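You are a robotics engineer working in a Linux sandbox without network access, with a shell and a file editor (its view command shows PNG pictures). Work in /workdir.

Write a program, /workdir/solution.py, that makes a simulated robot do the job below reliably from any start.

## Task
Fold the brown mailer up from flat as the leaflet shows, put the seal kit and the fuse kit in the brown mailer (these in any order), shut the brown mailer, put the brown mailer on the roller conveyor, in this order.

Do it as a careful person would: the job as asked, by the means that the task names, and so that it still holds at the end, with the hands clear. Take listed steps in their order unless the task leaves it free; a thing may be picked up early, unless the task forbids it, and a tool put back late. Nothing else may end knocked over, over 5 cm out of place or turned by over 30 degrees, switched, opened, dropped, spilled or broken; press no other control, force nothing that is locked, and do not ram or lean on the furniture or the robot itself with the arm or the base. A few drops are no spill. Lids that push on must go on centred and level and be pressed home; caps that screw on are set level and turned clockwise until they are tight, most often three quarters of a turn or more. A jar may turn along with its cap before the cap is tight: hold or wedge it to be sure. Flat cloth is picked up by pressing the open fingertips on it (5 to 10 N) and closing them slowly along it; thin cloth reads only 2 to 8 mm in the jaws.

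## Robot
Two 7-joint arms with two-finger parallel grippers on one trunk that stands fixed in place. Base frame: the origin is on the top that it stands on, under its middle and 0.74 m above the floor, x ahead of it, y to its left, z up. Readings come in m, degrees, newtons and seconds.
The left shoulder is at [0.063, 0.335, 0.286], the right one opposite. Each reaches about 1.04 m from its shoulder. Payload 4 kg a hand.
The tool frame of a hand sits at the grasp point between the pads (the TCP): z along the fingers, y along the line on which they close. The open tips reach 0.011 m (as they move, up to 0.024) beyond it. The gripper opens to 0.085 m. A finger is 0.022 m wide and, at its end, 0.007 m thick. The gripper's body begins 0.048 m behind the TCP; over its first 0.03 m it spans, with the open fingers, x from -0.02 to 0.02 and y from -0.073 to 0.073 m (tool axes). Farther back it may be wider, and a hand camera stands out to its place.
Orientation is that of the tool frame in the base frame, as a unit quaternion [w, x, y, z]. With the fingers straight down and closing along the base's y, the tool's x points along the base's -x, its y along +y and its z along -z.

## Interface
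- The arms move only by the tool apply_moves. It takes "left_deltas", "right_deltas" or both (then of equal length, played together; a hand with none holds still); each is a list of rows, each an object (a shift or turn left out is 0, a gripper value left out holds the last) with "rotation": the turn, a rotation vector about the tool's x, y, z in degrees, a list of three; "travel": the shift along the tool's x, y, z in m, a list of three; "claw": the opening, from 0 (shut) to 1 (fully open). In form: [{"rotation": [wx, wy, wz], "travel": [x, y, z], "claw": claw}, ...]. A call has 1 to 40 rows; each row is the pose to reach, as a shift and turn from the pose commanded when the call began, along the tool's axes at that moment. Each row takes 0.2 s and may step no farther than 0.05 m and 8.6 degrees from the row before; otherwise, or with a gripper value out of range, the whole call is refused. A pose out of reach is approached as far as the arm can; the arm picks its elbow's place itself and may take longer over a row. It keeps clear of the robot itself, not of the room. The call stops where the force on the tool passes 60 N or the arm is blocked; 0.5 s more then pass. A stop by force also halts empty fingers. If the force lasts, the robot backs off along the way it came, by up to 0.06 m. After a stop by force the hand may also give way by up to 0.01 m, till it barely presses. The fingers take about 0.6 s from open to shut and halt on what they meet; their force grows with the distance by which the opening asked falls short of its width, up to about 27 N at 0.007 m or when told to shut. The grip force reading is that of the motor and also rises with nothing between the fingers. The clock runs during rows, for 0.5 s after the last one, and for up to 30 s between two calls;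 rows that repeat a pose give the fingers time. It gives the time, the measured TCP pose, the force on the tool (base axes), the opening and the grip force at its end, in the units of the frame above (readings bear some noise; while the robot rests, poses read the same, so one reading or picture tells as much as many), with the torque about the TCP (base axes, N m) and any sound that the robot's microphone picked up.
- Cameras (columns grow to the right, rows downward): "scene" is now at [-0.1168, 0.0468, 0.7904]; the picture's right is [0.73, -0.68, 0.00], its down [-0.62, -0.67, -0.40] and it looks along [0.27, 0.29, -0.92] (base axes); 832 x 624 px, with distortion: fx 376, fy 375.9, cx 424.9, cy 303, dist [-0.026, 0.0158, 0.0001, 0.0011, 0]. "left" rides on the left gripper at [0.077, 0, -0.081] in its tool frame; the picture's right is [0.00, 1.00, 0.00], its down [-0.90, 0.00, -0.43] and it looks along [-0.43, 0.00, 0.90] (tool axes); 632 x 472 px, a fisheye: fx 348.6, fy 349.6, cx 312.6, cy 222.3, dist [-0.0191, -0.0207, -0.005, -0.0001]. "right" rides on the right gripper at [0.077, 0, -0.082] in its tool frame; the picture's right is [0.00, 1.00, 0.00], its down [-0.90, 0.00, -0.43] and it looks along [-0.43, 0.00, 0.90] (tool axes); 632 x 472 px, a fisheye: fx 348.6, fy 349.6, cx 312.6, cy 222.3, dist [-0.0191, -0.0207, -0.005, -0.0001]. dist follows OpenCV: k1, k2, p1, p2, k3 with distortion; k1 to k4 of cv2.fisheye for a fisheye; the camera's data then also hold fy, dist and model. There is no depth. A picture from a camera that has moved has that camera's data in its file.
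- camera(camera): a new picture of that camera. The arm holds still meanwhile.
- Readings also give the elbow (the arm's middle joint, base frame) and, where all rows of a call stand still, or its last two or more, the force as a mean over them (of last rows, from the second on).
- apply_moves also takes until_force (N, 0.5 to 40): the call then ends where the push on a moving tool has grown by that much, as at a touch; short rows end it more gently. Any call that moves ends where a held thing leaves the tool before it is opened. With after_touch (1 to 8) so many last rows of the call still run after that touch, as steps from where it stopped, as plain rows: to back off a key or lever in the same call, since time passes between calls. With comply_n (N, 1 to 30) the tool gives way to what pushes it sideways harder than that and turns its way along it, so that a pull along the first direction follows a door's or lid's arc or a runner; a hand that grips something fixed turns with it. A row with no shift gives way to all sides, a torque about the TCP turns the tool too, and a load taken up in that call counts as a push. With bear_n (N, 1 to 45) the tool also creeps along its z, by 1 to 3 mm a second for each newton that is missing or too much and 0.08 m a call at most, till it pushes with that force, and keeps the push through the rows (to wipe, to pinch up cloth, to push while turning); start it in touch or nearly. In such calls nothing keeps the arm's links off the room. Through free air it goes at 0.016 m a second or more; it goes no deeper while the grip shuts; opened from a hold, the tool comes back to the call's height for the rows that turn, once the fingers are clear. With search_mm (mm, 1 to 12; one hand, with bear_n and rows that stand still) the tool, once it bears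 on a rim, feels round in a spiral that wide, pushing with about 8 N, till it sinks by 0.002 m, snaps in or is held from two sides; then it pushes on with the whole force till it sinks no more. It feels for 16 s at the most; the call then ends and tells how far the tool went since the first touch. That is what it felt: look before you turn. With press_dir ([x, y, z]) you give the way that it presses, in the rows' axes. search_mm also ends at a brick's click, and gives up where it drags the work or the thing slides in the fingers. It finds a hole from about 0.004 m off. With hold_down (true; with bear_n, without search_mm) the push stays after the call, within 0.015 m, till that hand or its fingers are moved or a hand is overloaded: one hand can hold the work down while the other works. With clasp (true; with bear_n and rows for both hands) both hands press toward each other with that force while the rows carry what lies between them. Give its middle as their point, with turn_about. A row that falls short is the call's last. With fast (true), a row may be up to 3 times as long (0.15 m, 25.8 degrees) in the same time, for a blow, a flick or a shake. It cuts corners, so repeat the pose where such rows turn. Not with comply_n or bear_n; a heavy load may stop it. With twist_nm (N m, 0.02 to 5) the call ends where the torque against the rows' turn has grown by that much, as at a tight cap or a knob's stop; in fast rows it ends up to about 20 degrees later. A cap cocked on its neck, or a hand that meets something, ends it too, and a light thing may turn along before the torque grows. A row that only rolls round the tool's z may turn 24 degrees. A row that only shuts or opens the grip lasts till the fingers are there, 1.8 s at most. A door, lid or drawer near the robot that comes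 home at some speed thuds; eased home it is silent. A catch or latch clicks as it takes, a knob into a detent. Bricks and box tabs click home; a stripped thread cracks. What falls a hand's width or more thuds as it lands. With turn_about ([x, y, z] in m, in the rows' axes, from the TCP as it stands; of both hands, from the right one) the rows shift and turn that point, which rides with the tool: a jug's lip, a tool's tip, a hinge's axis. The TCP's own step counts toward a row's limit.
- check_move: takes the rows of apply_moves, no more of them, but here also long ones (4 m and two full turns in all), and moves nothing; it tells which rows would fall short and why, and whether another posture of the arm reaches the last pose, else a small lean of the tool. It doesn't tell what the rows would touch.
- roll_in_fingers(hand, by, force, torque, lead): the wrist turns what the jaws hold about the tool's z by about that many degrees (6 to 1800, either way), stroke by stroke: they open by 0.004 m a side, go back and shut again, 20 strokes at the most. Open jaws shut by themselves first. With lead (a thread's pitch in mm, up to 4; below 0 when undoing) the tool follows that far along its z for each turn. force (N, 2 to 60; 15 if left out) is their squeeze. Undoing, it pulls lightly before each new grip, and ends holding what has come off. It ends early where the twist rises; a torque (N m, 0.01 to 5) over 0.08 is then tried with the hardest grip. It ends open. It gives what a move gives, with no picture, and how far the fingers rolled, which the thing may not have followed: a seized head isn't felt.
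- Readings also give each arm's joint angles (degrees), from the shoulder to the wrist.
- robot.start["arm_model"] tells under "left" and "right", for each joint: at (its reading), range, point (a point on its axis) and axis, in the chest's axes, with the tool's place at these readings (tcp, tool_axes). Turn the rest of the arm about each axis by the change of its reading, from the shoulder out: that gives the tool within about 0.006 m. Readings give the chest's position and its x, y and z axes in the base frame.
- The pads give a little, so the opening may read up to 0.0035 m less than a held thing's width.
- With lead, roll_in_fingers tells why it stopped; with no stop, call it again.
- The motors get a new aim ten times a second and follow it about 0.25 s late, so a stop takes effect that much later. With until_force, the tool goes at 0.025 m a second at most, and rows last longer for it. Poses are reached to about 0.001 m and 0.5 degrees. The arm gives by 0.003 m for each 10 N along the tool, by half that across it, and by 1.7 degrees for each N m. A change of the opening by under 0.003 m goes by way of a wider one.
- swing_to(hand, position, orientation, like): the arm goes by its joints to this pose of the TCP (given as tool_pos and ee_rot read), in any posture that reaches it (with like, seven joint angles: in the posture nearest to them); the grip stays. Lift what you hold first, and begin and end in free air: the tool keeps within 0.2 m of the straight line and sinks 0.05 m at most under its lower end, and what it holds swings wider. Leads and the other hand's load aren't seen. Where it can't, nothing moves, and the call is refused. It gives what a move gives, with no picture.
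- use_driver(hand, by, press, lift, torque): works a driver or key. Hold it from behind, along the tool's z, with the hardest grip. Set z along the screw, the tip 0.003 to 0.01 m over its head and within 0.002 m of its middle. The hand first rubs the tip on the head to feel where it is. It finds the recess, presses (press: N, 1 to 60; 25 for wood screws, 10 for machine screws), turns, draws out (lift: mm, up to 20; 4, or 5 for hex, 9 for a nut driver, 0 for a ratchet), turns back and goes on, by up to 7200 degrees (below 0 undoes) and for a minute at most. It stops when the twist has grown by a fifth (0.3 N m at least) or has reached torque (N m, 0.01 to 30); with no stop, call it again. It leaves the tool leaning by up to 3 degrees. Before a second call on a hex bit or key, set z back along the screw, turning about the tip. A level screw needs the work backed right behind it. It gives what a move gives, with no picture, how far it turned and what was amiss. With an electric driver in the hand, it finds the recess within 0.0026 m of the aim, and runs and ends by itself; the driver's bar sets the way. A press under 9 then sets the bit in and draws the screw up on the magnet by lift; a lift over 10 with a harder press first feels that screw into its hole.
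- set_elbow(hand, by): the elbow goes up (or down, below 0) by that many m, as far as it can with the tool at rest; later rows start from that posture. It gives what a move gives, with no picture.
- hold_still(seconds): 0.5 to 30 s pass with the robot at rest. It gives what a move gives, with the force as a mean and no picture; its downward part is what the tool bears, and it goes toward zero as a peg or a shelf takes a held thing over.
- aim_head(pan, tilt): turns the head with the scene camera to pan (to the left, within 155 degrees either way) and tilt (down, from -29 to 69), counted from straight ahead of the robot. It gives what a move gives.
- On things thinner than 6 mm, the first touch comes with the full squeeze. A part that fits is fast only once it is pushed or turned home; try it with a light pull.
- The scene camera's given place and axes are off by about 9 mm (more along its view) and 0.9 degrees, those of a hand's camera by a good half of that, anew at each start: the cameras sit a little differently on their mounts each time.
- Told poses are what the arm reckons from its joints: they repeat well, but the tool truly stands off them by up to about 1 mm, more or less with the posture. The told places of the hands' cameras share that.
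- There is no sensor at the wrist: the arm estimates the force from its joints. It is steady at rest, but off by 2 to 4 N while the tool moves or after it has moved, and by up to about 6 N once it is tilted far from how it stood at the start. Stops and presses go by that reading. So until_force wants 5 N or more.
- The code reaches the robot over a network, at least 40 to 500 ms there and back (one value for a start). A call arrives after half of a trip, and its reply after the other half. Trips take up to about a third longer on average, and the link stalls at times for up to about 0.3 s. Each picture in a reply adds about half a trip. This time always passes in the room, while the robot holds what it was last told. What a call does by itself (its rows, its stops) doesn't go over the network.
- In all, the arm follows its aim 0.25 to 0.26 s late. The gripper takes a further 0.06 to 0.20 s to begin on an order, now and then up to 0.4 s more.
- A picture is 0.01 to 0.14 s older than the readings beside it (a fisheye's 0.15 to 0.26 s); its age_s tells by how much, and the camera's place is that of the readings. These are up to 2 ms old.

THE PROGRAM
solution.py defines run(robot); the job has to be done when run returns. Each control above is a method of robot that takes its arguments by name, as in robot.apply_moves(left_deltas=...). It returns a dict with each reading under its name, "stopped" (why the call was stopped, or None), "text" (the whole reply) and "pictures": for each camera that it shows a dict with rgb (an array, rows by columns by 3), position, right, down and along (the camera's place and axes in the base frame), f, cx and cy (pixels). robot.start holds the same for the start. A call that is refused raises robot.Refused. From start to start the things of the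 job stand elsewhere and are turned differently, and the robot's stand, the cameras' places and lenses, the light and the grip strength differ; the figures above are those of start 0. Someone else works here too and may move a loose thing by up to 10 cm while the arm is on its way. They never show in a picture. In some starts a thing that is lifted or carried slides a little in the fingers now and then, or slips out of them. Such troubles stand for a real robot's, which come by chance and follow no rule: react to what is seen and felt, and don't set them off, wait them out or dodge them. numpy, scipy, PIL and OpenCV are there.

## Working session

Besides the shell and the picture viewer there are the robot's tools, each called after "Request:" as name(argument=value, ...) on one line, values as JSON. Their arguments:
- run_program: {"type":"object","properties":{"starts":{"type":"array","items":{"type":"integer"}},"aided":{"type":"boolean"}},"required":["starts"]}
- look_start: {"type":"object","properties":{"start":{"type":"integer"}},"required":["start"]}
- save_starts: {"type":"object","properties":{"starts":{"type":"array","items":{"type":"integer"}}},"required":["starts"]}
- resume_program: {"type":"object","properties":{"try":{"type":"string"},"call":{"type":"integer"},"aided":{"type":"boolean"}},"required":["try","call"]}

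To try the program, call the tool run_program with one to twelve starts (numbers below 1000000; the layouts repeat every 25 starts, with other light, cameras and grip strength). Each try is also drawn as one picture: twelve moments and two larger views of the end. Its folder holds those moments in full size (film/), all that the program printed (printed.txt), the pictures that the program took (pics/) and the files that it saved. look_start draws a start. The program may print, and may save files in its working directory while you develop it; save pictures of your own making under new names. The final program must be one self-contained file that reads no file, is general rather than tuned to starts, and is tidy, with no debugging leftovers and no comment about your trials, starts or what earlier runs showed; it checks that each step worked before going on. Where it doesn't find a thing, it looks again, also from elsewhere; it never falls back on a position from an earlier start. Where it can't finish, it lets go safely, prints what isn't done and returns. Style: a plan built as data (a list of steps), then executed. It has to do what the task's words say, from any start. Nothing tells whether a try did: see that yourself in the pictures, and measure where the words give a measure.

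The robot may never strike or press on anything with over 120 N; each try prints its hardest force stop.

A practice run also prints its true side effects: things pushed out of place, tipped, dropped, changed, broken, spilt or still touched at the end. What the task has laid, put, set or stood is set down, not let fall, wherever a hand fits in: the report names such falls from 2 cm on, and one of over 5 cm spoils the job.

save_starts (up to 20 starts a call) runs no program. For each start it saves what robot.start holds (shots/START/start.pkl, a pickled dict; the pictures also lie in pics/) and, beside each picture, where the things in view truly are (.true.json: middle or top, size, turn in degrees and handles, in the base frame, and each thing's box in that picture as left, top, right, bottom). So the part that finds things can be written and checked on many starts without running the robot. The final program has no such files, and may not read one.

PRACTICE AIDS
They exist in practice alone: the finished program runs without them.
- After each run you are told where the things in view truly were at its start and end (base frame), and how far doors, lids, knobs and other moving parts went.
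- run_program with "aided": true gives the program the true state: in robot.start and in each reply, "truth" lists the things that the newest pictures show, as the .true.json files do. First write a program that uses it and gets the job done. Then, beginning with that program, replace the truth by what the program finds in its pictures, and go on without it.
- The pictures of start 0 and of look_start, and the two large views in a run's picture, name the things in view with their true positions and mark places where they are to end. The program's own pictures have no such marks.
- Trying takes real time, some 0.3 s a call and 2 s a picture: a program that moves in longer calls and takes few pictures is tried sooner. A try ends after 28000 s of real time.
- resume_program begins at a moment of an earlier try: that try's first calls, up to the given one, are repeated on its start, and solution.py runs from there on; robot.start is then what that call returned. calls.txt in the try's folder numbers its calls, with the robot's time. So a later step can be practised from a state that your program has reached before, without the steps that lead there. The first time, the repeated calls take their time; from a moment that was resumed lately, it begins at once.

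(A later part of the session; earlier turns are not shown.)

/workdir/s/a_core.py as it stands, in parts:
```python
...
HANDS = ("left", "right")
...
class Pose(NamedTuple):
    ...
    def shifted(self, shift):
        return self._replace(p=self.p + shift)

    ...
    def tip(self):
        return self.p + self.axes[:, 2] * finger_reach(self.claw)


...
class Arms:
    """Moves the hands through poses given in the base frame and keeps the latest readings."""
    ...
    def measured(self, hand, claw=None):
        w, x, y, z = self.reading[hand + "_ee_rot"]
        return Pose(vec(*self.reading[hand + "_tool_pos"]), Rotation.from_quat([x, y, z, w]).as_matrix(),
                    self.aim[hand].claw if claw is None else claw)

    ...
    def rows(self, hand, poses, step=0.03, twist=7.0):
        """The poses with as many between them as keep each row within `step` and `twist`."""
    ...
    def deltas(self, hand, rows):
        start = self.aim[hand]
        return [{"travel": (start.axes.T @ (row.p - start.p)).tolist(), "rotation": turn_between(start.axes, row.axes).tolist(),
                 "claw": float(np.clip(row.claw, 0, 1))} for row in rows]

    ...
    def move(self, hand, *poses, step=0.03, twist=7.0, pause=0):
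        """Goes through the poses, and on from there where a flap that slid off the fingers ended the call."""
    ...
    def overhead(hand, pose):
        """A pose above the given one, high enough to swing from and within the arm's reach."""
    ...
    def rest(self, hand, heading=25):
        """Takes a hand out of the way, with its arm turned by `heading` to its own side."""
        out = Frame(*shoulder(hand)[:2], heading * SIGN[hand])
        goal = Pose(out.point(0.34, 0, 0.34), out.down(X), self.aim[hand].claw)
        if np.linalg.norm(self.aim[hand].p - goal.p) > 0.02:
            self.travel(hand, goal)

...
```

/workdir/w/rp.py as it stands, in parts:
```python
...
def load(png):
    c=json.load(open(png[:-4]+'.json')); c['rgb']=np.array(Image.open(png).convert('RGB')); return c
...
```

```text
truly, parts that move: first dispatch roller turns from 0 (shut) to 360 (open) degrees: 0 at the start, 0 to 0 on the way, 0 at the end; second dispatch roller turns from 0 (shut) to 360 (open) degrees: 0 at the start, 0 to 0 on the way, 0 at the end; third dispatch roller turns from 0 (shut) to 360 (open) degrees: 0 at the start, 0 to 0.2 on the way, 0.2 at the end; brown mailer left inner wall turns from 90 (shut) to 0 (open) degrees: 0 at the start, 0 to 109.8 on the way, 86 at the end; brown mailer left wall top turns from 90 (shut) to 0 (open) degrees: 0 at the start, 0 to 97.8 on the way, 93.3 at the end; fourth dispatch roller turns from 0 (shut) to 360 (open) degrees: 0 at the start, 0 to 0.5 on the way, 0.5 at the end; brown mailer left front ear turns from 90 (shut) to 0 (open) degrees: -0 at the start, -54.8 to 155.1 on the way, 89.4 at the end; brown mailer left outer wall turns from 90 (shut) to 0 (open) degrees: -0 at the start, -0 to 90.4 on the way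, 89.6 at the end
The mailer is folded, packed, shut and on the conveyor.

start 5306: the program ran to its end; ended at 1599 s after 681 calls; force stops 0; side effects: none; picture: runs/051_start5306/film.png
truly, at the start (base frame, m): brown mailer middle [0.276, 0.264, 0.002], turned 89.0 degrees; seal kit middle [0.242, -0.097, 0.009], turned -35.0 degrees; brown mailer inside top [0.272, 0.264, 0.003], turned 89.0 degrees; fuse kit middle [0.131, -0.151, 0.009], turned -84.0 degrees; roller conveyor top [0.085, 0.625, 0.05], turned 90.0 degrees; brown mailer left front ear middle [0.356, 0.153, 0.002], turned to -0.0 degrees (shut 90.0, open 0.0); brown mailer left inner wall middle [0.272, 0.081, 0.002], turned to 0.0 degrees (shut 90.0, open 0.0); first dispatch roller middle [0.287, 0.625, 0.038], turned to 0.0 degrees (shut 0.0, open 360.0); brown mailer left wall top middle [0.273, 0.113, 0.002], turned to 0.0 degrees (shut 90.0, open 0.0); brown mailer left outer wall middle [0.273, 0.146, 0.002], turned to -0.0 degrees (shut 90.0, open 0.0); second dispatch roller middle [0.256, 0.625, 0.038], turned to 0.0 degrees (shut 0.0, open 360.0); third dispatch roller middle [0.225, 0.625, 0.038], turned to 0.0 degrees (shut 0.0, open 360.0); fourth dispatch roller middle [0.194, 0.625, 0.038], turned to 0.0 degrees (shut 0.0, open 360.0); brown mailer left back ear middle [0.192, 0.157, 0.002], turned to 0.0 degrees (shut 90.0, open 0.0); brown mailer front wall middle [0.359, 0.262, 0.002], turned to -0.0 degrees (shut 90.0, open 0.0); fifth dispatch roller middle [0.163, 0.625, 0.038], turned to 0.0 degrees (shut 0.0, open 360.0)
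truly, at the end (base frame, m): roller conveyor top [0.085, 0.625, 0.05], turned 90.0 degrees; brown mailer right wall top middle [0.181, 0.54, 0.11], turned to 92.8 degrees (shut 90.0, open 0.0); brown mailer right lid wing middle [0.181, 0.55, 0.088], turned to 95.4 degrees (shut 90.0, open 0.0); brown mailer right outer wall middle [0.181, 0.536, 0.081], turned to 89.5 degrees (shut 90.0, open 0.0); brown mailer back wall middle [0.234, 0.625, 0.081], turned to 91.3 degrees (shut 90.0, open 0.0); brown mailer lid middle [0.181, 0.625, 0.109], turned to 90.3 degrees (shut 90.0, open 0.0); first dispatch roller middle [0.287, 0.625, 0.038], turned to 0.0 degrees (shut 0.0, open 360.0); second dispatch roller middle [0.256, 0.625, 0.038], turned to 0.0 degrees (shut 0.0, open 360.0); third dispatch roller middle [0.225, 0.625, 0.038], turned to -0.3 degrees (shut 0.0, open 360.0); brown mailer left wall top middle [0.181, 0.71, 0.11], turned to 92.6 degrees (shut 90.0, open 0.0); fourth dispatch roller middle [0.194, 0.625, 0.038], turned to -0.2 degrees (shut 0.0, open 360.0); brown mailer front wall middle [0.126, 0.625, 0.081], turned to 87.8 degrees (shut 90.0, open 0.0); brown mailer left inner wall middle [0.181, 0.706, 0.081], turned to 86.7 degrees (shut 90.0, open 0.0); fifth dispatch roller middle [0.163, 0.625, 0.038], turned to 0.3 degrees (shut 0.0, open 360.0); brown mailer left outer wall middle [0.181, 0.713, 0.081], turned to 89.5 degrees (shut 90.0, open 0.0); sixth dispatch roller middle [0.132, 0.625, 0.038], turned to 2.5 degrees (shut 0.0, open 360.0)
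truly, parts that move: brown mailer left front ear turns from 90 (shut) to 0 (open) degrees: -0 at the start, -52.1 to 152.5 on the way, 89.5 at the end; brown mailer left inner wall turns from 90 (shut) to 0 (open) degrees: 0 at the start, 0 to 109.3 on the way, 86.7 at the end; first dispatch roller turns from 0 (shut) to 360 (open) degrees: 0 at the start, 0 to 0 on the way, 0 at the end; brown mailer left wall top turns from 90 (shut) to 0 (open) degrees: 0 at the start, 0 to 97.5 on the way, 92.6 at the end; brown mailer left outer wall turns from 90 (shut) to 0 (open) degrees: -0 at the start, -0 to 90.4 on the way, 89.5 at the end; second dispatch roller turns from 0 (shut) to 360 (open) degrees: 0 at the start, 0 to 0 on the way, 0 at the end; third dispatch roller turns from 0 (shut) to 360 (open) degrees: 0 at the start, -0.3 to 0.6 on the way, -0.3 at the end; fourth dispatch roller turns from 0 (shut) to 360 (open) degrees: 0 at the start, -0.2 to 0.6 on the way, -0.2 at the end
Could not put the seal kit aside: the fingers came down on the seal kit.
The mailer is folded, packed, shut and on the conveyor.

start 5308: the program ran to its end; ended at 1570 s after 675 calls; force stops 0; side effects: none; picture: runs/051_start5308/film.png
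truly, at the start (base frame, m): brown mailer middle [0.245, 0.203, 0.002], turned 94.0 degrees; seal kit middle [0.252, -0.099, 0.009], turned 68.0 degrees; brown mailer inside top [0.241, 0.203, 0.003], turned 94.0 degrees; fuse kit middle [0.114, -0.093, 0.009], turned 96.0 degrees; roller conveyor top [0.085, 0.625, 0.05], turned 90.0 degrees; brown mailer left front ear middle [0.334, 0.1, 0.002], turned to -0.0 degrees (shut 90.0, open 0.0); brown mailer left wall top middle [0.254, 0.052, 0.002], turned to 0.0 degrees (shut 90.0, open 0.0); brown mailer left inner wall middle [0.256, 0.02, 0.002], turned to 0.0 degrees (shut 90.0, open 0.0); brown mailer left outer wall middle [0.252, 0.085, 0.002], turned to -0.0 degrees (shut 90.0, open 0.0); brown mailer front wall middle [0.328, 0.208, 0.002], turned to 0.0 degrees (shut 90.0, open 0.0); first dispatch roller middle [0.287, 0.625, 0.038], turned to 0.0 degrees (shut 0.0, open 360.0); brown mailer left back ear middle [0.17, 0.089, 0.002], turned to 0.0 degrees (shut 90.0, open 0.0); second dispatch roller middle [0.256, 0.625, 0.038], turned to 0.0 degrees (shut 0.0, open 360.0); third dispatch roller middle [0.225, 0.625, 0.038], turned to 0.0 degrees (shut 0.0, open 360.0); brown mailer back wall middle [0.161, 0.198, 0.002], turned to -0.0 degrees (shut 90.0, open 0.0); fourth dispatch roller middle [0.194, 0.625, 0.038], turned to 0.0 degrees (shut 0.0, open 360.0)
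truly, at the end (base frame, m): roller conveyor top [0.085, 0.625, 0.05], turned 90.0 degrees; brown mailer right wall top middle [0.18, 0.539, 0.11], turned to 91.8 degrees (shut 90.0, open 0.0); brown mailer right lid wing middle [0.181, 0.547, 0.087], turned to 89.1 degrees (shut 90.0, open 0.0); brown mailer right outer wall middle [0.18, 0.536, 0.081], turned to 89.5 degrees (shut 90.0, open 0.0); brown mailer back wall middle [0.233, 0.624, 0.081], turned to 91.3 degrees (shut 90.0, open 0.0); brown mailer lid middle [0.18, 0.624, 0.109], turned to 90.7 degrees (shut 90.0, open 0.0); first dispatch roller middle [0.287, 0.625, 0.038], turned to 0.0 degrees (shut 0.0, open 360.0); second dispatch roller middle [0.256, 0.625, 0.038], turned to 0.0 degrees (shut 0.0, open 360.0); third dispatch roller middle [0.225, 0.625, 0.038], turned to -0.8 degrees (shut 0.0, open 360.0); brown mailer left wall top middle [0.18, 0.71, 0.11], turned to 92.8 degrees (shut 90.0, open 0.0); fourth dispatch roller middle [0.194, 0.625, 0.038], turned to -0.2 degrees (shut 0.0, open 360.0); brown mailer front wall middle [0.126, 0.624, 0.081], turned to 88.9 degrees (shut 90.0, open 0.0); brown mailer left inner wall middle [0.18, 0.706, 0.081], turned to 86.5 degrees (shut 90.0, open 0.0); fifth dispatch roller middle [0.163, 0.625, 0.038], turned to 0.7 degrees (shut 0.0, open 360.0); brown mailer left outer wall middle [0.18, 0.713, 0.081], turned to 89.5 degrees (shut 90.0, open 0.0); sixth dispatch roller middle [0.132, 0.625, 0.038], turned to 0.4 degrees (shut 0.0, open 360.0)
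truly, parts that move: brown mailer left front ear turns from 90 (shut) to 0 (open) degrees: -0 at the start, -52 to 151.3 on the way, 89.5 at the end; brown mailer left wall top turns from 90 (shut) to 0 (open) degrees: 0 at the start, 0 to 95.8 on the way, 92.8 at the end; brown mailer left inner wall turns from 90 (shut) to 0 (open) degrees: 0 at the start, 0 to 109.4 on the way, 86.5 at the end; brown mailer left outer wall turns from 90 (shut) to 0 (open) degrees: -0 at the start, -0 to 90.4 on the way, 89.5 at the end; brown mailer front wall turns from 90 (shut) to 0 (open) degrees: 0 at the start, 0 to 152.9 on the way, 88.9 at the end; first dispatch roller turns from 0 (shut) to 360 (open) degrees: 0 at the start, 0 to 0 on the way, 0 at the end; brown mailer left back ear turns from 90 (shut) to 0 (open) degrees: 0 at the start, -72.9 to 152.2 on the way, 89.4 at the end; second dispatch roller turns from 0 (shut) to 360 (open) degrees: 0 at the start, 0 to 0 on the way, 0 at the end
The mailer is folded, packed, shut and on the conveyor.

start 5309: the program ran to its end; ended at 1612 s after 684 calls; force stops 0; side effects: none; picture: runs/051_start5309/film.png
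truly, at the start (base frame, m): brown mailer middle [0.242, 0.232, 0.002], turned 73.0 degrees; seal kit middle [0.103, -0.105, 0.009], turned 1.0 degrees; brown mailer inside top [0.238, 0.234, 0.003], turned 73.0 degrees; fuse kit middle [0.281, -0.095, 0.009], turned 59.0 degrees; roller conveyor top [0.085, 0.625, 0.05], turned 90.0 degrees; first dispatch roller middle [0.287, 0.625, 0.038], turned to 0.0 degrees (shut 0.0, open 360.0); brown mailer right inner wall middle [0.296, 0.407, 0.002], turned to 0.0 degrees (shut 90.0, open 0.0); second dispatch roller middle [0.256, 0.625, 0.038], turned to 0.0 degrees (shut 0.0, open 360.0); brown mailer left front ear middle [0.288, 0.104, 0.002], turned to -0.0 degrees (shut 90.0, open 0.0); brown mailer right wall top middle [0.286, 0.377, 0.002], turned to 0.0 degrees (shut 90.0, open 0.0); third dispatch roller middle [0.225, 0.625, 0.038], turned to 0.0 degrees (shut 0.0, open 360.0); brown mailer right front ear middle [0.352, 0.312, 0.002], turned to -0.0 degrees (shut 90.0, open 0.0); brown mailer right outer wall middle [0.277, 0.345, 0.002], turned to -0.0 degrees (shut 90.0, open 0.0); brown mailer front wall middle [0.321, 0.208, 0.002], turned to 0.0 degrees (shut 90.0, open 0.0); fourth dispatch roller middle [0.194, 0.625, 0.038], turned to 0.0 degrees (shut 0.0, open 360.0); brown mailer left outer wall middle [0.207, 0.12, 0.002], turned to -0.0 degrees (shut 90.0, open 0.0)
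truly, at the end (base frame, m): roller conveyor top [0.085, 0.625, 0.05], turned 90.0 degrees; brown mailer right wall top middle [0.181, 0.539, 0.11], turned to 92.9 degrees (shut 90.0, open 0.0); brown mailer right lid wing middle [0.181, 0.549, 0.087], turned to 96.7 degrees (shut 90.0, open 0.0); brown mailer right outer wall middle [0.181, 0.535, 0.081], turned to 89.5 degrees (shut 90.0, open 0.0); brown mailer back wall middle [0.234, 0.624, 0.081], turned to 91.3 degrees (shut 90.0, open 0.0); brown mailer lid middle [0.181, 0.624, 0.109], turned to 90.7 degrees (shut 90.0, open 0.0); first dispatch roller middle [0.287, 0.625, 0.038], turned to 0.0 degrees (shut 0.0, open 360.0); second dispatch roller middle [0.256, 0.625, 0.038], turned to 0.0 degrees (shut 0.0, open 360.0); third dispatch roller middle [0.225, 0.625, 0.038], turned to -1.3 degrees (shut 0.0, open 360.0); brown mailer left wall top middle [0.181, 0.709, 0.11], turned to 93.1 degrees (shut 90.0, open 0.0); fourth dispatch roller middle [0.194, 0.625, 0.038], turned to -1.4 degrees (shut 0.0, open 360.0); brown mailer front wall middle [0.126, 0.624, 0.081], turned to 87.5 degrees (shut 90.0, open 0.0); brown mailer left inner wall middle [0.181, 0.705, 0.081], turned to 86.2 degrees (shut 90.0, open 0.0); fifth dispatch roller middle [0.163, 0.625, 0.038], turned to -1.5 degrees (shut 0.0, open 360.0); brown mailer left outer wall middle [0.181, 0.712, 0.081], turned to 89.6 degrees (shut 90.0, open 0.0); sixth dispatch roller middle [0.132, 0.625, 0.038], turned to -1.4 degrees (shut 0.0, open 360.0)
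truly, parts that move: first dispatch roller turns from 0 (shut) to 360 (open) degrees: 0 at the start, 0 to 0 on the way, 0 at the end; brown mailer right inner wall turns from 90 (shut) to 0 (open) degrees: 0 at the start, 0 to 109.6 on the way, 86.4 at the end; second dispatch roller turns from 0 (shut) to 360 (open) degrees: 0 at the start, 0 to 0 on the way, 0 at the end; brown mailer left front ear turns from 90 (shut) to 0 (open) degrees: -0 at the start, -54.3 to 151.6 on the way, 89.5 at the end; brown mailer right wall top turns from 90 (shut) to 0 (open) degrees: 0 at the start, 0 to 97.7 on the way, 92.9 at the end; third dispatch roller turns from 0 (shut) to 360 (open) degrees: 0 at the start, -1.3 to 0 on the way, -1.3 at the end; brown mailer right front ear turns from 90 (shut) to 0 (open) degrees: -0 at the start, -29.5 to 152.5 on the way, 89.5 at the end; brown mailer right outer wall turns from 90 (shut) to 0 (open) degrees: -0 at the start, -0 to 90.4 on the way, 89.5 at the end
Could not put the seal kit in the mailer: the seal kit is not between the fingers.
The mailer is folded, packed, shut and on the conveyor.

start 5310: the program ran to its end; ended at 1462 s after 669 calls; force stops 0; side effects: none; picture: runs/051_start5310/film.png
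truly, at the start (base frame, m): brown mailer middle [0.22, 0.19, 0.002], turned 128.0 degrees; seal kit middle [0.24, -0.12, 0.009], turned -69.0 degrees; brown mailer inside top [0.217, 0.188, 0.003], turned 128.0 degrees; fuse kit middle [0.034, -0.141, 0.009], turned 77.0 degrees; roller conveyor top [0.085, 0.625, 0.05], turned 90.0 degrees; brown mailer left inner wall middle [0.332, 0.045, 0.002], turned to 0.0 degrees (shut 90.0, open 0.0); brown mailer left wall top middle [0.312, 0.071, 0.002], turned to 0.0 degrees (shut 90.0, open 0.0); first dispatch roller middle [0.287, 0.625, 0.038], turned to 0.0 degrees (shut 0.0, open 360.0); brown mailer left outer wall middle [0.292, 0.097, 0.002], turned to -0.0 degrees (shut 90.0, open 0.0); second dispatch roller middle [0.256, 0.625, 0.038], turned to 0.0 degrees (shut 0.0, open 360.0); brown mailer left front ear middle [0.352, 0.154, 0.002], turned to -0.0 degrees (shut 90.0, open 0.0); brown mailer left back ear middle [0.222, 0.054, 0.002], turned to 0.0 degrees (shut 90.0, open 0.0); third dispatch roller middle [0.225, 0.625, 0.038], turned to 0.0 degrees (shut 0.0, open 360.0); fourth dispatch roller middle [0.194, 0.625, 0.038], turned to 0.0 degrees (shut 0.0, open 360.0); brown mailer left lid wing middle [0.149, 0.011, 0.002], turned to 0.0 degrees (shut 90.0, open 0.0); fifth dispatch roller middle [0.163, 0.625, 0.038], turned to 0.0 degrees (shut 0.0, open 360.0)
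truly, at the end (base frame, m): roller conveyor top [0.085, 0.625, 0.05], turned 90.0 degrees; brown mailer right wall top middle [0.18, 0.541, 0.11], turned to 93.1 degrees (shut 90.0, open 0.0); brown mailer right lid wing middle [0.18, 0.551, 0.087], turned to 95.1 degrees (shut 90.0, open 0.0); brown mailer right outer wall middle [0.18, 0.538, 0.081], turned to 89.5 degrees (shut 90.0, open 0.0); brown mailer back wall middle [0.233, 0.626, 0.081], turned to 91.3 degrees (shut 90.0, open 0.0); brown mailer lid middle [0.18, 0.626, 0.109], turned to 90.7 degrees (shut 90.0, open 0.0); first dispatch roller middle [0.287, 0.625, 0.038], turned to 0.0 degrees (shut 0.0, open 360.0); second dispatch roller middle [0.256, 0.625, 0.038], turned to 0.0 degrees (shut 0.0, open 360.0); third dispatch roller middle [0.225, 0.625, 0.038], turned to -7.2 degrees (shut 0.0, open 360.0); brown mailer left wall top middle [0.18, 0.711, 0.11], turned to 92.2 degrees (shut 90.0, open 0.0); fourth dispatch roller middle [0.194, 0.625, 0.038], turned to -7.4 degrees (shut 0.0, open 360.0); brown mailer front wall middle [0.124, 0.626, 0.081], turned to 87.0 degrees (shut 90.0, open 0.0); fifth dispatch roller middle [0.163, 0.625, 0.038], turned to -5.9 degrees (shut 0.0, open 360.0); brown mailer left inner wall middle [0.18, 0.708, 0.081], turned to 87.1 degrees (shut 90.0, open 0.0); brown mailer left outer wall middle [0.18, 0.715, 0.081], turned to 89.5 degrees (shut 90.0, open 0.0); sixth dispatch roller middle [0.132, 0.625, 0.038], turned to -6.4 degrees (shut 0.0, open 360.0)
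truly, parts that move: brown mailer left inner wall turns from 90 (shut) to 0 (open) degrees: 0 at the start, 0 to 109.3 on the way, 87.1 at the end; brown mailer left wall top turns from 90 (shut) to 0 (open) degrees: 0 at the start, 0 to 96.7 on the way, 92.2 at the end; first dispatch roller turns from 0 (shut) to 360 (open) degrees: 0 at the start, 0 to 0 on the way, 0 at the end; brown mailer left outer wall turns from 90 (shut) to 0 (open) degrees: -0 at the start, -0 to 90.4 on the way, 89.5 at the end; second dispatch roller turns from 0 (shut) to 360 (open) degrees: 0 at the start, 0 to 0 on the way, 0 at the end; brown mailer left front ear turns from 90 (shut) to 0 (open) degrees: -0 at the start, -52.9 to 151.4 on the way, 89.4 at the end; brown mailer left back ear turns from 90 (shut) to 0 (open) degrees: 0 at the start, -71.6 to 150.5 on the way, 89.4 at the end; third dispatch roller turns from 0 (shut) to 360 (open) degrees: 0 at the start, -7.2 to 0 on the way, -7.2 at the end
The mailer is folded, packed, shut and on the conveyor.

start 5312: the program ran to its end; ended at 1566 s after 663 calls; force stops 0; side effects: none; picture: runs/051_start5312/film.png
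truly, at the start (base frame, m): brown mailer middle [0.085, 0.165, 0.002], turned 122.0 degrees; seal kit middle [0.143, -0.224, 0.009], turned 117.0 degrees; brown mailer inside top [0.082, 0.163, 0.003], turned 122.0 degrees; fuse kit middle [0.191, -0.096, 0.009], turned 31.0 degrees; roller conveyor top [0.035, 0.575, 0.05], turned 90.0 degrees; first dispatch roller middle [0.237, 0.575, 0.038], turned to 0.0 degrees (shut 0.0, open 360.0); second dispatch roller middle [0.206, 0.575, 0.038], turned to 0.0 degrees (shut 0.0, open 360.0); brown mailer left front ear middle [0.212, 0.116, 0.002], turned to -0.0 degrees (shut 90.0, open 0.0); third dispatch roller middle [0.175, 0.575, 0.038], turned to 0.0 degrees (shut 0.0, open 360.0); brown mailer left inner wall middle [0.182, 0.009, 0.002], turned to 0.0 degrees (shut 90.0, open 0.0); brown mailer left wall top middle [0.165, 0.036, 0.002], turned to 0.0 degrees (shut 90.0, open 0.0); brown mailer left outer wall middle [0.147, 0.064, 0.002], turned to -0.0 degrees (shut 90.0, open 0.0); fourth dispatch roller middle [0.144, 0.575, 0.038], turned to 0.0 degrees (shut 0.0, open 360.0); fifth dispatch roller middle [0.113, 0.575, 0.038], turned to 0.0 degrees (shut 0.0, open 360.0); brown mailer front wall middle [0.156, 0.209, 0.002], turned to 0.0 degrees (shut 90.0, open 0.0); sixth dispatch roller middle [0.082, 0.575, 0.038], turned to 0.0 degrees (shut 0.0, open 360.0)
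truly, at the end (base frame, m): roller conveyor top [0.035, 0.575, 0.05], turned 90.0 degrees; brown mailer right wall top middle [0.169, 0.49, 0.11], turned to 92.9 degrees (shut 90.0, open 0.0); brown mailer back wall middle [0.223, 0.575, 0.081], turned to 91.3 degrees (shut 90.0, open 0.0); brown mailer lid middle [0.169, 0.575, 0.109], turned to 90.6 degrees (shut 90.0, open 0.0); brown mailer right lid wing middle [0.169, 0.5, 0.087], turned to 94.2 degrees (shut 90.0, open 0.0); brown mailer right outer wall middle [0.169, 0.487, 0.081], turned to 89.5 degrees (shut 90.0, open 0.0); first dispatch roller middle [0.237, 0.575, 0.038], turned to 0.0 degrees (shut 0.0, open 360.0); brown mailer left wall top middle [0.17, 0.66, 0.11], turned to 93.1 degrees (shut 90.0, open 0.0); second dispatch roller middle [0.206, 0.575, 0.038], turned to -12.2 degrees (shut 0.0, open 360.0); third dispatch roller middle [0.175, 0.575, 0.038], turned to -3.2 degrees (shut 0.0, open 360.0); brown mailer left inner wall middle [0.17, 0.657, 0.081], turned to 86.2 degrees (shut 90.0, open 0.0); brown mailer front wall middle [0.114, 0.575, 0.081], turned to 87.4 degrees (shut 90.0, open 0.0); brown mailer left outer wall middle [0.17, 0.664, 0.081], turned to 89.6 degrees (shut 90.0, open 0.0); fourth dispatch roller middle [0.144, 0.575, 0.038], turned to -1.0 degrees (shut 0.0, open 360.0); fifth dispatch roller middle [0.113, 0.575, 0.038], turned to 0.0 degrees (shut 0.0, open 360.0); sixth dispatch roller middle [0.082, 0.575, 0.038], turned to 0.0 degrees (shut 0.0, open 360.0)
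truly, parts that move: first dispatch roller turns from 0 (shut) to 360 (open) degrees: 0 at the start, 0 to 0 on the way, 0 at the end; second dispatch roller turns from 0 (shut) to 360 (open) degrees: 0 at the start, -12.2 to 0 on the way, -12.2 at the end; brown mailer left front ear turns from 90 (shut) to 0 (open) degrees: -0 at the start, -56.3 to 151.6 on the way, 89.4 at the end; third dispatch roller turns from 0 (shut) to 360 (open) degrees: 0 at the start, -3.2 to 0 on the way, -3.2 at the end; brown mailer left inner wall turns from 90 (shut) to 0 (open) degrees: 0 at the start, 0 to 109.7 on the way, 86.2 at the end; brown mailer left wall top turns from 90 (shut) to 0 (open) degrees: 0 at the start, 0 to 96.3 on the way, 93.1 at the end; brown mailer left outer wall turns from 90 (shut) to 0 (open) degrees: -0 at the start, -0 to 90.4 on the way, 89.6 at the end; fourth dispatch roller turns from 0 (shut) to 360 (open) degrees: 0 at the start, -1 to 0 on the way, -1 at the end
The mailer is folded, packed, shut and on the conveyor.

start 5313: the program ran to its end; ended at 1588 s after 651 calls; force stops 0; side effects: none; picture: runs/051_start5313/film.png
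truly, at the start (base frame, m): brown mailer middle [0.176, 0.229, 0.002], turned 88.0 degrees; seal kit middle [0.203, -0.069, 0.009], turned 6.0 degrees; brown mailer inside top [0.172, 0.229, 0.003], turned 88.0 degrees; fuse kit middle [0.102, -0.153, 0.009], turned 15.0 degrees; roller conveyor top [0.035, 0.575, 0.05], turned 90.0 degrees; first dispatch roller middle [0.237, 0.575, 0.038], turned to 0.0 degrees (shut 0.0, open 360.0); brown mailer left front ear middle [0.253, 0.117, 0.002], turned to -0.0 degrees (shut 90.0, open 0.0); second dispatch roller middle [0.206, 0.575, 0.038], turned to 0.0 degrees (shut 0.0, open 360.0); third dispatch roller middle [0.175, 0.575, 0.038], turned to 0.0 degrees (shut 0.0, open 360.0); brown mailer left inner wall middle [0.168, 0.046, 0.002], turned to 0.0 degrees (shut 90.0, open 0.0); brown mailer left wall top middle [0.17, 0.078, 0.002], turned to 0.0 degrees (shut 90.0, open 0.0); brown mailer left outer wall middle [0.171, 0.111, 0.002], turned to -0.0 degrees (shut 90.0, open 0.0); brown mailer front wall middle [0.259, 0.226, 0.002], turned to 0.0 degrees (shut 90.0, open 0.0); fourth dispatch roller middle [0.144, 0.575, 0.038], turned to 0.0 degrees (shut 0.0, open 360.0); brown mailer right front ear middle [0.262, 0.334, 0.002], turned to -0.0 degrees (shut 90.0, open 0.0); brown mailer right inner wall middle [0.183, 0.412, 0.002], turned to 0.0 degrees (shut 90.0, open 0.0)
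truly, at the end (base frame, m): roller conveyor top [0.035, 0.575, 0.05], turned 90.0 degrees; brown mailer right wall top middle [0.171, 0.49, 0.11], turned to 93.3 degrees (shut 90.0, open 0.0); brown mailer back wall middle [0.224, 0.576, 0.081], turned to 91.3 degrees (shut 90.0, open 0.0); brown mailer lid middle [0.171, 0.576, 0.109], turned to 90.0 degrees (shut 90.0, open 0.0); brown mailer right lid wing middle [0.171, 0.501, 0.088], turned to 95.0 degrees (shut 90.0, open 0.0); brown mailer right outer wall middle [0.171, 0.487, 0.081], turned to 89.5 degrees (shut 90.0, open 0.0); first dispatch roller middle [0.237, 0.575, 0.038], turned to 0.0 degrees (shut 0.0, open 360.0); brown mailer left wall top middle [0.171, 0.661, 0.11], turned to 91.2 degrees (shut 90.0, open 0.0); second dispatch roller middle [0.206, 0.575, 0.038], turned to -1.6 degrees (shut 0.0, open 360.0); third dispatch roller middle [0.175, 0.575, 0.038], turned to -0.9 degrees (shut 0.0, open 360.0); brown mailer left inner wall middle [0.171, 0.657, 0.081], turned to 88.1 degrees (shut 90.0, open 0.0); brown mailer front wall middle [0.116, 0.576, 0.081], turned to 87.9 degrees (shut 90.0, open 0.0); brown mailer left outer wall middle [0.171, 0.664, 0.081], turned to 89.5 degrees (shut 90.0, open 0.0); fourth dispatch roller middle [0.144, 0.575, 0.038], turned to -3.4 degrees (shut 0.0, open 360.0); fifth dispatch roller middle [0.113, 0.575, 0.038], turned to 0.0 degrees (shut 0.0, open 360.0); sixth dispatch roller middle [0.082, 0.575, 0.038], turned to 0.0 degrees (shut 0.0, open 360.0)
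truly, parts that move: first dispatch roller turns from 0 (shut) to 360 (open) degrees: 0 at the start, 0 to 0 on the way, 0 at the end; brown mailer left front ear turns from 90 (shut) to 0 (open) degrees: -0 at the start, -55.3 to 148.8 on the way, 89.5 at the end; second dispatch roller turns from 0 (shut) to 360 (open) degrees: 0 at the start, -1.6 to 0 on the way, -1.6 at the end; third dispatch roller turns from 0 (shut) to 360 (open) degrees: 0 at the start, -0.9 to 0 on the way, -0.9 at the end; brown mailer left inner wall turns from 90 (shut) to 0 (open) degrees: 0 at the start, 0 to 110.8 on the way, 88.1 at the end; brown mailer left wall top turns from 90 (shut) to 0 (open) degrees: 0 at the start, 0 to 94.6 on the way, 91.2 at the end; brown mailer left outer wall turns from 90 (shut) to 0 (open) degrees: -0 at the start, -0 to 90.4 on the way, 89.5 at the end; brown mailer front wall turns from 90 (shut) to 0 (open) degrees: 0 at the start, 0 to 153.8 on the way, 87.9 at the end
The mailer is folded, packed, shut and on the conveyor.

start 5314: the program ran to its end; ended at 1427 s after 652 calls; force stops 0; side effects: none; picture: runs/051_start5314/film.png
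truly, at the start (base frame, m): brown mailer middle [0.275, 0.244, 0.002], turned 64.0 degrees; seal kit middle [0.335, -0.172, 0.009], turned -89.0 degrees; brown mailer inside top [0.271, 0.246, 0.003], turned 64.0 degrees; fuse kit middle [0.171, -0.174, 0.009], turned 75.0 degrees; roller conveyor top [0.135, 0.625, 0.05], turned 90.0 degrees; first dispatch roller middle [0.337, 0.625, 0.038], turned to 0.0 degrees (shut 0.0, open 360.0); brown mailer left front ear middle [0.301, 0.11, 0.002], turned to -0.0 degrees (shut 90.0, open 0.0); second dispatch roller middle [0.306, 0.625, 0.038], turned to 0.0 degrees (shut 0.0, open 360.0); third dispatch roller middle [0.275, 0.625, 0.038], turned to 0.0 degrees (shut 0.0, open 360.0); brown mailer front wall middle [0.35, 0.208, 0.002], turned to 0.0 degrees (shut 90.0, open 0.0); fourth dispatch roller middle [0.244, 0.625, 0.038], turned to 0.0 degrees (shut 0.0, open 360.0); brown mailer left wall top middle [0.209, 0.108, 0.002], turned to 0.0 degrees (shut 90.0, open 0.0); brown mailer left outer wall middle [0.223, 0.138, 0.002], turned to -0.0 degrees (shut 90.0, open 0.0); brown mailer left inner wall middle [0.195, 0.079, 0.002], turned to 0.0 degrees (shut 90.0, open 0.0); fifth dispatch roller middle [0.213, 0.625, 0.038], turned to 0.0 degrees (shut 0.0, open 360.0); sixth dispatch roller middle [0.182, 0.625, 0.038], turned to 0.0 degrees (shut 0.0, open 360.0)
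truly, at the end (base frame, m): brown mailer inside top [0.185, 0.626, 0.053], turned -90.0 degrees; brown mailer right wall top middle [0.181, 0.54, 0.11], turned to 93.3 degrees (shut 90.0, open 0.0); brown mailer right lid wing middle [0.181, 0.551, 0.087], turned to 94.9 degrees (shut 90.0, open 0.0); brown mailer right outer wall middle [0.181, 0.537, 0.081], turned to 89.5 degrees (shut 90.0, open 0.0); brown mailer back wall middle [0.234, 0.626, 0.081], turned to 91.3 degrees (shut 90.0, open 0.0); brown mailer lid middle [0.181, 0.626, 0.109], turned to 90.7 degrees (shut 90.0, open 0.0); first dispatch roller middle [0.337, 0.625, 0.038], turned to 0.0 degrees (shut 0.0, open 360.0); second dispatch roller middle [0.306, 0.625, 0.038], turned to 0.0 degrees (shut 0.0, open 360.0); third dispatch roller middle [0.275, 0.625, 0.038], turned to 0.0 degrees (shut 0.0, open 360.0); fourth dispatch roller middle [0.244, 0.625, 0.038], turned to 0.0 degrees (shut 0.0, open 360.0); fifth dispatch roller middle [0.213, 0.625, 0.038], turned to -9.9 degrees (shut 0.0, open 360.0); brown mailer left wall top middle [0.181, 0.711, 0.11], turned to 92.8 degrees (shut 90.0, open 0.0); brown mailer front wall middle [0.126, 0.626, 0.081], turned to 87.8 degrees (shut 90.0, open 0.0); sixth dispatch roller middle [0.182, 0.625, 0.038], turned to -2.8 degrees (shut 0.0, open 360.0); brown mailer left inner wall middle [0.181, 0.707, 0.081], turned to 86.5 degrees (shut 90.0, open 0.0); brown mailer left outer wall middle [0.181, 0.714, 0.081], turned to 89.5 degrees (shut 90.0, open 0.0)
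truly, parts that move: first dispatch roller turns from 0 (shut) to 360 (open) degrees: 0 at the start, 0 to 0 on the way, 0 at the end; brown mailer left front ear turns from 90 (shut) to 0 (open) degrees: -0 at the start, -53.8 to 151.3 on the way, 89.4 at the end; second dispatch roller turns from 0 (shut) to 360 (open) degrees: 0 at the start, 0 to 0 on the way, 0 at the end; third dispatch roller turns from 0 (shut) to 360 (open) degrees: 0 at the start, 0 to 0 on the way, 0 at the end; brown mailer front wall turns from 90 (shut) to 0 (open) degrees: 0 at the start, 0 to 153.4 on the way, 87.8 at the end; fourth dispatch roller turns from 0 (shut) to 360 (open) degrees: 0 at the start, 0 to 0 on the way, 0 at the end; brown mailer left wall top turns from 90 (shut) to 0 (open) degrees: 0 at the start, 0 to 97.5 on the way, 92.8 at the end; brown mailer left outer wall turns from 90 (shut) to 0 (open) degrees: -0 at the start, -0 to 90.4 on the way, 89.5 at the end
The mailer is folded, packed, shut and on the conveyor.

start 5320: the program ran to its end; ended at 1499 s after 689 calls; force stops 0; side effects: none; picture: runs/051_start5320/film.png
truly, at the start (base frame, m): brown mailer middle [0.114, 0.156, 0.002], turned 112.0 degrees; seal kit middle [0.174, -0.165, 0.009], turned -53.0 degrees; brown mailer inside top [0.11, 0.154, 0.003], turned 112.0 degrees; fuse kit middle [0.012, -0.108, 0.009], turned -163.0 degrees; roller conveyor top [-0.015, 0.575, 0.05], turned 90.0 degrees; brown mailer left front ear middle [0.231, 0.086, 0.002], turned to -0.0 degrees (shut 90.0, open 0.0); brown mailer left inner wall middle [0.183, -0.014, 0.002], turned to 0.0 degrees (shut 90.0, open 0.0); brown mailer left wall top middle [0.171, 0.016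, 0.002], turned to 0.0 degrees (shut 90.0, open 0.0); first dispatch roller middle [0.187, 0.575, 0.038], turned to 0.0 degrees (shut 0.0, open 360.0); brown mailer left outer wall middle [0.159, 0.047, 0.002], turned to -0.0 degrees (shut 90.0, open 0.0); second dispatch roller middle [0.156, 0.575, 0.038], turned to 0.0 degrees (shut 0.0, open 360.0); brown mailer front wall middle [0.191, 0.187, 0.002], turned to 0.0 degrees (shut 90.0, open 0.0); third dispatch roller middle [0.125, 0.575, 0.038], turned to 0.0 degrees (shut 0.0, open 360.0); brown mailer left back ear middle [0.079, 0.024, 0.002], turned to 0.0 degrees (shut 90.0, open 0.0)
truly, at the end (base frame, m): brown mailer inside top [0.123, 0.576, 0.053], turned -90.0 degrees; roller conveyor top [-0.015, 0.575, 0.05], turned 90.0 degrees; brown mailer right outer wall middle [0.12, 0.488, 0.081], turned to 89.5 degrees (shut 90.0, open 0.0); brown mailer right wall top middle [0.12, 0.491, 0.11], turned to 93.4 degrees (shut 90.0, open 0.0); brown mailer right inner wall middle [0.12, 0.495, 0.081], turned to 85.9 degrees (shut 90.0, open 0.0); brown mailer right lid wing middle [0.12, 0.501, 0.087], turned to 96.4 degrees (shut 90.0, open 0.0); brown mailer lid middle [0.119, 0.576, 0.109], turned to 90.7 degrees (shut 90.0, open 0.0); brown mailer back wall middle [0.172, 0.576, 0.081], turned to 91.3 degrees (shut 90.0, open 0.0); third dispatch roller middle [0.125, 0.575, 0.038], turned to 1.6 degrees (shut 0.0, open 360.0); brown mailer tuck flap middle [0.068, 0.576, 0.081], turned to 88.8 degrees (shut 90.0, open 0.0); brown mailer front wall middle [0.064, 0.576, 0.081], turned to 88.0 degrees (shut 90.0, open 0.0); second dispatch roller middle [0.156, 0.575, 0.038], turned to 0.9 degrees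 (shut 0.0, open 360.0); fourth dispatch roller middle [0.094, 0.575, 0.038], turned to -3.9 degrees (shut 0.0, open 360.0); first dispatch roller middle [0.187, 0.575, 0.038], turned to 0.0 degrees (shut 0.0, open 360.0); fifth dispatch roller middle [0.063, 0.575, 0.038], turned to -0.8 degrees (shut 0.0, open 360.0); sixth dispatch roller middle [0.032, 0.575, 0.038], turned to 0.0 degrees (shut 0.0, open 360.0)
truly, parts that move: brown mailer left front ear turns from 90 (shut) to 0 (open) degrees: -0 at the start, -54.1 to 151.8 on the way, 89.5 at the end; brown mailer left inner wall turns from 90 (shut) to 0 (open) degrees: 0 at the start, 0 to 109 on the way, 87.7 at the end; brown mailer left wall top turns from 90 (shut) to 0 (open) degrees: 0 at the start, -0.1 to 93.4 on the way, 91.7 at the end; first dispatch roller turns from 0 (shut) to 360 (open) degrees: 0 at the start, 0 to 0 on the way, 0 at the end; brown mailer left outer wall turns from 90 (shut) to 0 (open) degrees: -0 at the start, -0 to 90.4 on the way, 89.5 at the end; second dispatch roller turns from 0 (shut) to 360 (open) degrees: 0 at the start, 0 to 1 on the way, 0.9 at the end; brown mailer front wall turns from 90 (shut) to 0 (open) degrees: 0 at the start, 0 to 153.5 on the way, 88 at the end; third dispatch roller turns from 0 (shut) to 360 (open) degrees: 0 at the start, 0 to 1.7 on the way, 1.6 at the end
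Could not put the seal kit aside: the seal kit is not between the fingers.
Could not put the mailer on the conveyor: the right hand did not get where it was sent.
Stopped: the right hand did not get where it was sent. Not done: put the mailer on the conveyor.

start 5322: the program ran to its end; ended at 1626 s after 641 calls; force stops 0; side effects: none; picture: runs/051_start5322/film.png
truly, at the start (base frame, m): brown mailer middle [0.217, 0.152, 0.002], turned 112.0 degrees; seal kit middle [0.292, -0.174, 0.009], turned -92.0 degrees; brown mailer inside top [0.214, 0.15, 0.003], turned 112.0 degrees; fuse kit middle [0.153, -0.103, 0.009], turned -75.0 degrees; roller conveyor top [0.135, 0.575, 0.05], turned 90.0 degrees; first dispatch roller middle [0.337, 0.575, 0.038], turned to 0.0 degrees (shut 0.0, open 360.0); second dispatch roller middle [0.306, 0.575, 0.038], turned to 0.0 degrees (shut 0.0, open 360.0); third dispatch roller middle [0.275, 0.575, 0.038], turned to 0.0 degrees (shut 0.0, open 360.0); brown mailer left front ear middle [0.334, 0.081, 0.002], turned to -0.0 degrees (shut 90.0, open 0.0); fourth dispatch roller middle [0.244, 0.575, 0.038], turned to 0.0 degrees (shut 0.0, open 360.0); brown mailer left wall top middle [0.273, 0.012, 0.002], turned to 0.0 degrees (shut 90.0, open 0.0); brown mailer left inner wall middle [0.285, -0.018, 0.002], turned to 0.0 degrees (shut 90.0, open 0.0); brown mailer left outer wall middle [0.261, 0.042, 0.002], turned to -0.0 degrees (shut 90.0, open 0.0); fifth dispatch roller middle [0.213, 0.575, 0.038], turned to 0.0 degrees (shut 0.0, open 360.0); brown mailer front wall middle [0.295, 0.183, 0.002], turned to 0.0 degrees (shut 90.0, open 0.0); sixth dispatch roller middle [0.182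, 0.575, 0.038], turned to 0.0 degrees (shut 0.0, open 360.0)
truly, at the end (base frame, m): brown mailer right wall top middle [0.181, 0.491, 0.11], turned to 93.4 degrees (shut 90.0, open 0.0); brown mailer back wall middle [0.235, 0.576, 0.081], turned to 91.3 degrees (shut 90.0, open 0.0); brown mailer lid middle [0.182, 0.576, 0.109], turned to 90.6 degrees (shut 90.0, open 0.0); brown mailer right lid wing middle [0.182, 0.5, 0.087], turned to 93.9 degrees (shut 90.0, open 0.0); brown mailer right outer wall middle [0.181, 0.487, 0.081], turned to 89.6 degrees (shut 90.0, open 0.0); brown mailer right inner wall middle [0.181, 0.494, 0.081], turned to 85.9 degrees (shut 90.0, open 0.0); first dispatch roller middle [0.337, 0.575, 0.038], turned to 0.0 degrees (shut 0.0, open 360.0); second dispatch roller middle [0.306, 0.575, 0.038], turned to 0.0 degrees (shut 0.0, open 360.0); third dispatch roller middle [0.275, 0.575, 0.038], turned to 0.0 degrees (shut 0.0, open 360.0); fourth dispatch roller middle [0.244, 0.575, 0.038], turned to 0.0 degrees (shut 0.0, open 360.0); brown mailer left wall top middle [0.182, 0.661, 0.11], turned to 92.9 degrees (shut 90.0, open 0.0); fifth dispatch roller middle [0.213, 0.575, 0.038], turned to -3.0 degrees (shut 0.0, open 360.0); brown mailer left inner wall middle [0.182, 0.657, 0.081], turned to 86.4 degrees (shut 90.0, open 0.0); brown mailer front wall middle [0.126, 0.576, 0.081], turned to 87.7 degrees (shut 90.0, open 0.0); sixth dispatch roller middle [0.182, 0.575, 0.038], turned to 0.1 degrees (shut 0.0, open 360.0); brown mailer left outer wall middle [0.182, 0.664, 0.081], turned to 89.6 degrees (shut 90.0, open 0.0)
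truly, parts that move: first dispatch roller turns from 0 (shut) to 360 (open) degrees: 0 at the start, 0 to 0 on the way, 0 at the end; second dispatch roller turns from 0 (shut) to 360 (open) degrees: 0 at the start, 0 to 0 on the way, 0 at the end; third dispatch roller turns from 0 (shut) to 360 (open) degrees: 0 at the start, 0 to 0 on the way, 0 at the end; brown mailer left front ear turns from 90 (shut) to 0 (open) degrees: -0 at the start, -55.7 to 152.3 on the way, 89.4 at the end; fourth dispatch roller turns from 0 (shut) to 360 (open) degrees: 0 at the start, 0 to 0 on the way, 0 at the end; brown mailer left wall top turns from 90 (shut) to 0 (open) degrees: 0 at the start, 0 to 97.6 on the way, 92.9 at the end; brown mailer left inner wall turns from 90 (shut) to 0 (open) degrees: 0 at the start, 0 to 110.3 on the way, 86.4 at the end; brown mailer left outer wall turns from 90 (shut) to 0 (open) degrees: -0 at the start, -0 to 90.4 on the way, 89.6 at the end
The mailer is folded, packed, shut and on the conveyor.
```

```bash
cd /workdir; tail -22 runs/051_start5320/calls.txt | cut -c1-420; python3 - <<'EOF'
import json,glob
for s in range(25):
    for f in glob.glob(f'/workdir/shots/{s}/pics/*.true.json'):
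        c=[t for t in json.load(open(f))['things'] if t['name']=='roller conveyor']
        if c: print(s,c[0]['top'],end='; '); break
EOF
```

```text
668 1445.1 s swing_to
669 1446.8 s apply_moves
670 1448.0 s apply_moves
671 1453.6 s swing_to
672 1455.5 s apply_moves
673 1455.6 s camera
674 1455.7 s camera
675 1459.7 s apply_moves
676 1459.7 s camera
677 1459.8 s camera
678 1464.2 s apply_moves
679 1472.8 s apply_moves
680 1478.1 s apply_moves
681 1481.0 s apply_moves
682 1483.4 s apply_moves
683 1484.1 s apply_moves
684 1485.8 s apply_moves
685 1494.4 s swing_to
686 1495.3 s apply_moves
687 1496.1 s apply_moves
688 1497.8 s apply_moves
689 1498.6 s apply_moves
0 [0.035, 0.575, 0.05]; 1 [0.085, 0.575, 0.05]; 2 [0.165, -0.575, 0.05]; 3 [0.165, -0.575, 0.05]; 4 [0.035, 0.575, 0.05]; 5 [0.085, 0.625, 0.05]; 6 [0.085, 0.625, 0.05]; 7 [0.085, 0.625, 0.05]; 8 [0.085, 0.625, 0.05]; 9 [0.085, 0.625, 0.05]; 10 [0.085, 0.625, 0.05]; 11 [0.085, 0.575, 0.05]; 12 [0.035, 0.575, 0.05]; 13 [0.035, 0.575, 0.05]; 14 [0.135, 0.625, 0.05]; 15 [0.085, 0.625, 0.05]; 16 [0.035, 0.575, 0.05]; 17 [0.035, 0.575, 0.05]; 18 [0.085, 0.625, 0.05]; 19 [0.165, -0.575, 0.05]; 20 [-0.015, 0.575, 0.05]; 21 [0.135, 0.575, 0.05]; 22 [0.135, 0.575, 0.05]; 23 [0.035, 0.575, 0.05]; 24 [0.035, 0.575, 0.05]; 
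```

View /workdir/runs/051_start5320/film.png

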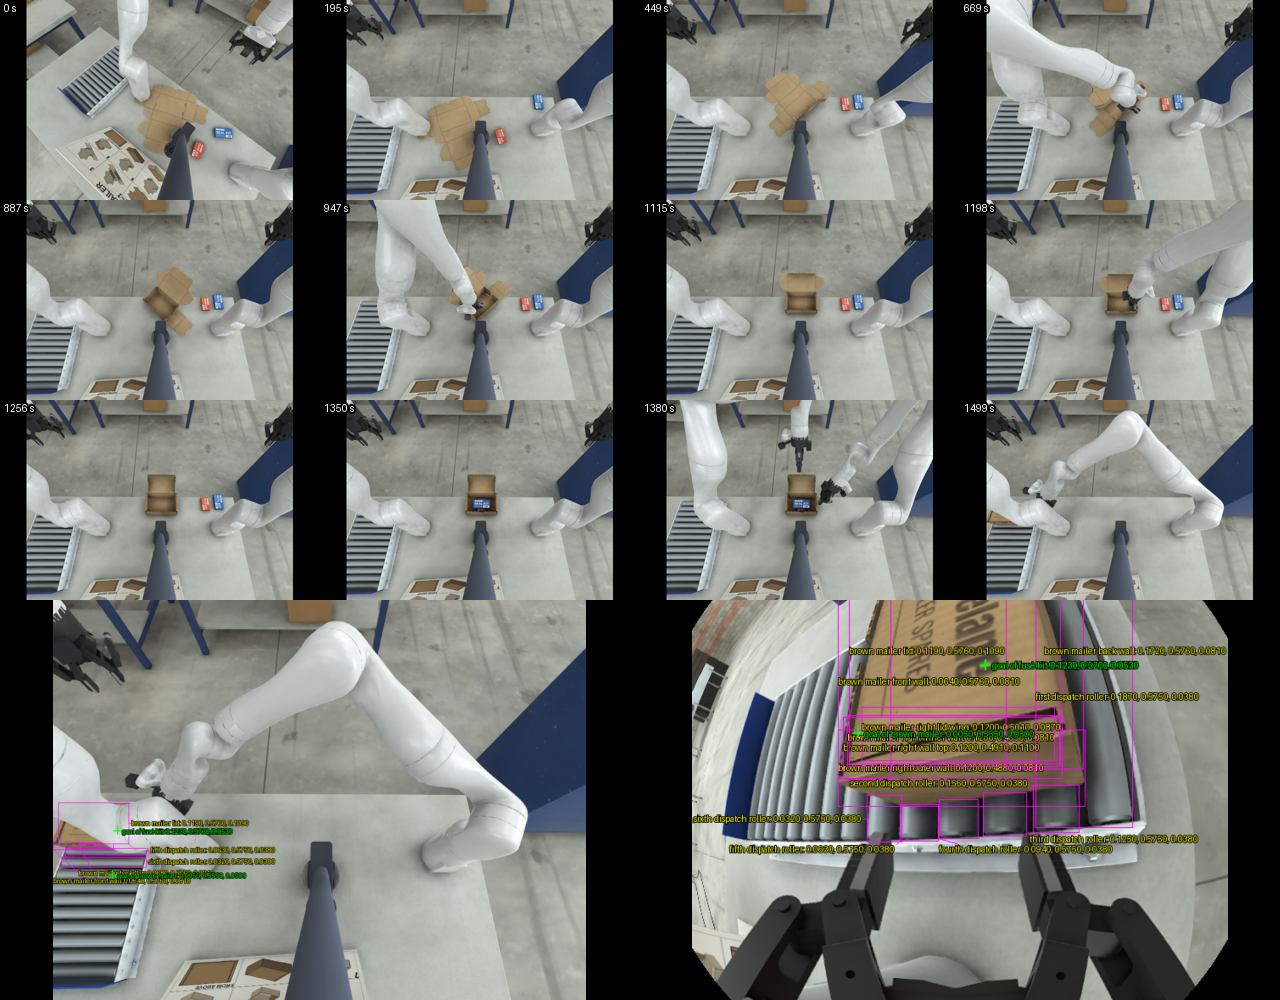

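```bash
cd /workdir; cat s/a_core.py s/b_model.py s/b_vision.py s/c_fold.py s/d_pack.py s/e_plan.py > solution.py; cat >> solution.py <<'EOF'


def run(robot):
    arms = Arms(robot)
    def state(tag):
        print(tag, {h: (arms.measured(h).tip.round(3).tolist(), arms.reading[h + "_joint angles"]) for h in HANDS})
    def check(tag, hand, poses):
        r = robot.check_move(**{hand + "_deltas": arms.deltas(hand, arms.rows(hand, poses, 0.045))})
        print(tag, r["text"][:500])
    state("start")
    arms.rest("left")
    state("left at rest")
    up = arms.overhead("right", arms.aim["right"])
    print("overhead", up.tip.round(3))
    check("old way", "right", [up])
    ahead = arms.aim["right"].shifted(0.08 * X)
    check("ahead first", "right", [ahead, arms.overhead("right", ahead)])
    try:
        arms.move("right", up, step=0.045)
    except Trouble as t:
        print(t, arms.reading["text"][:400])
    state("after old way")
EOF
```

```text
(no output)
```

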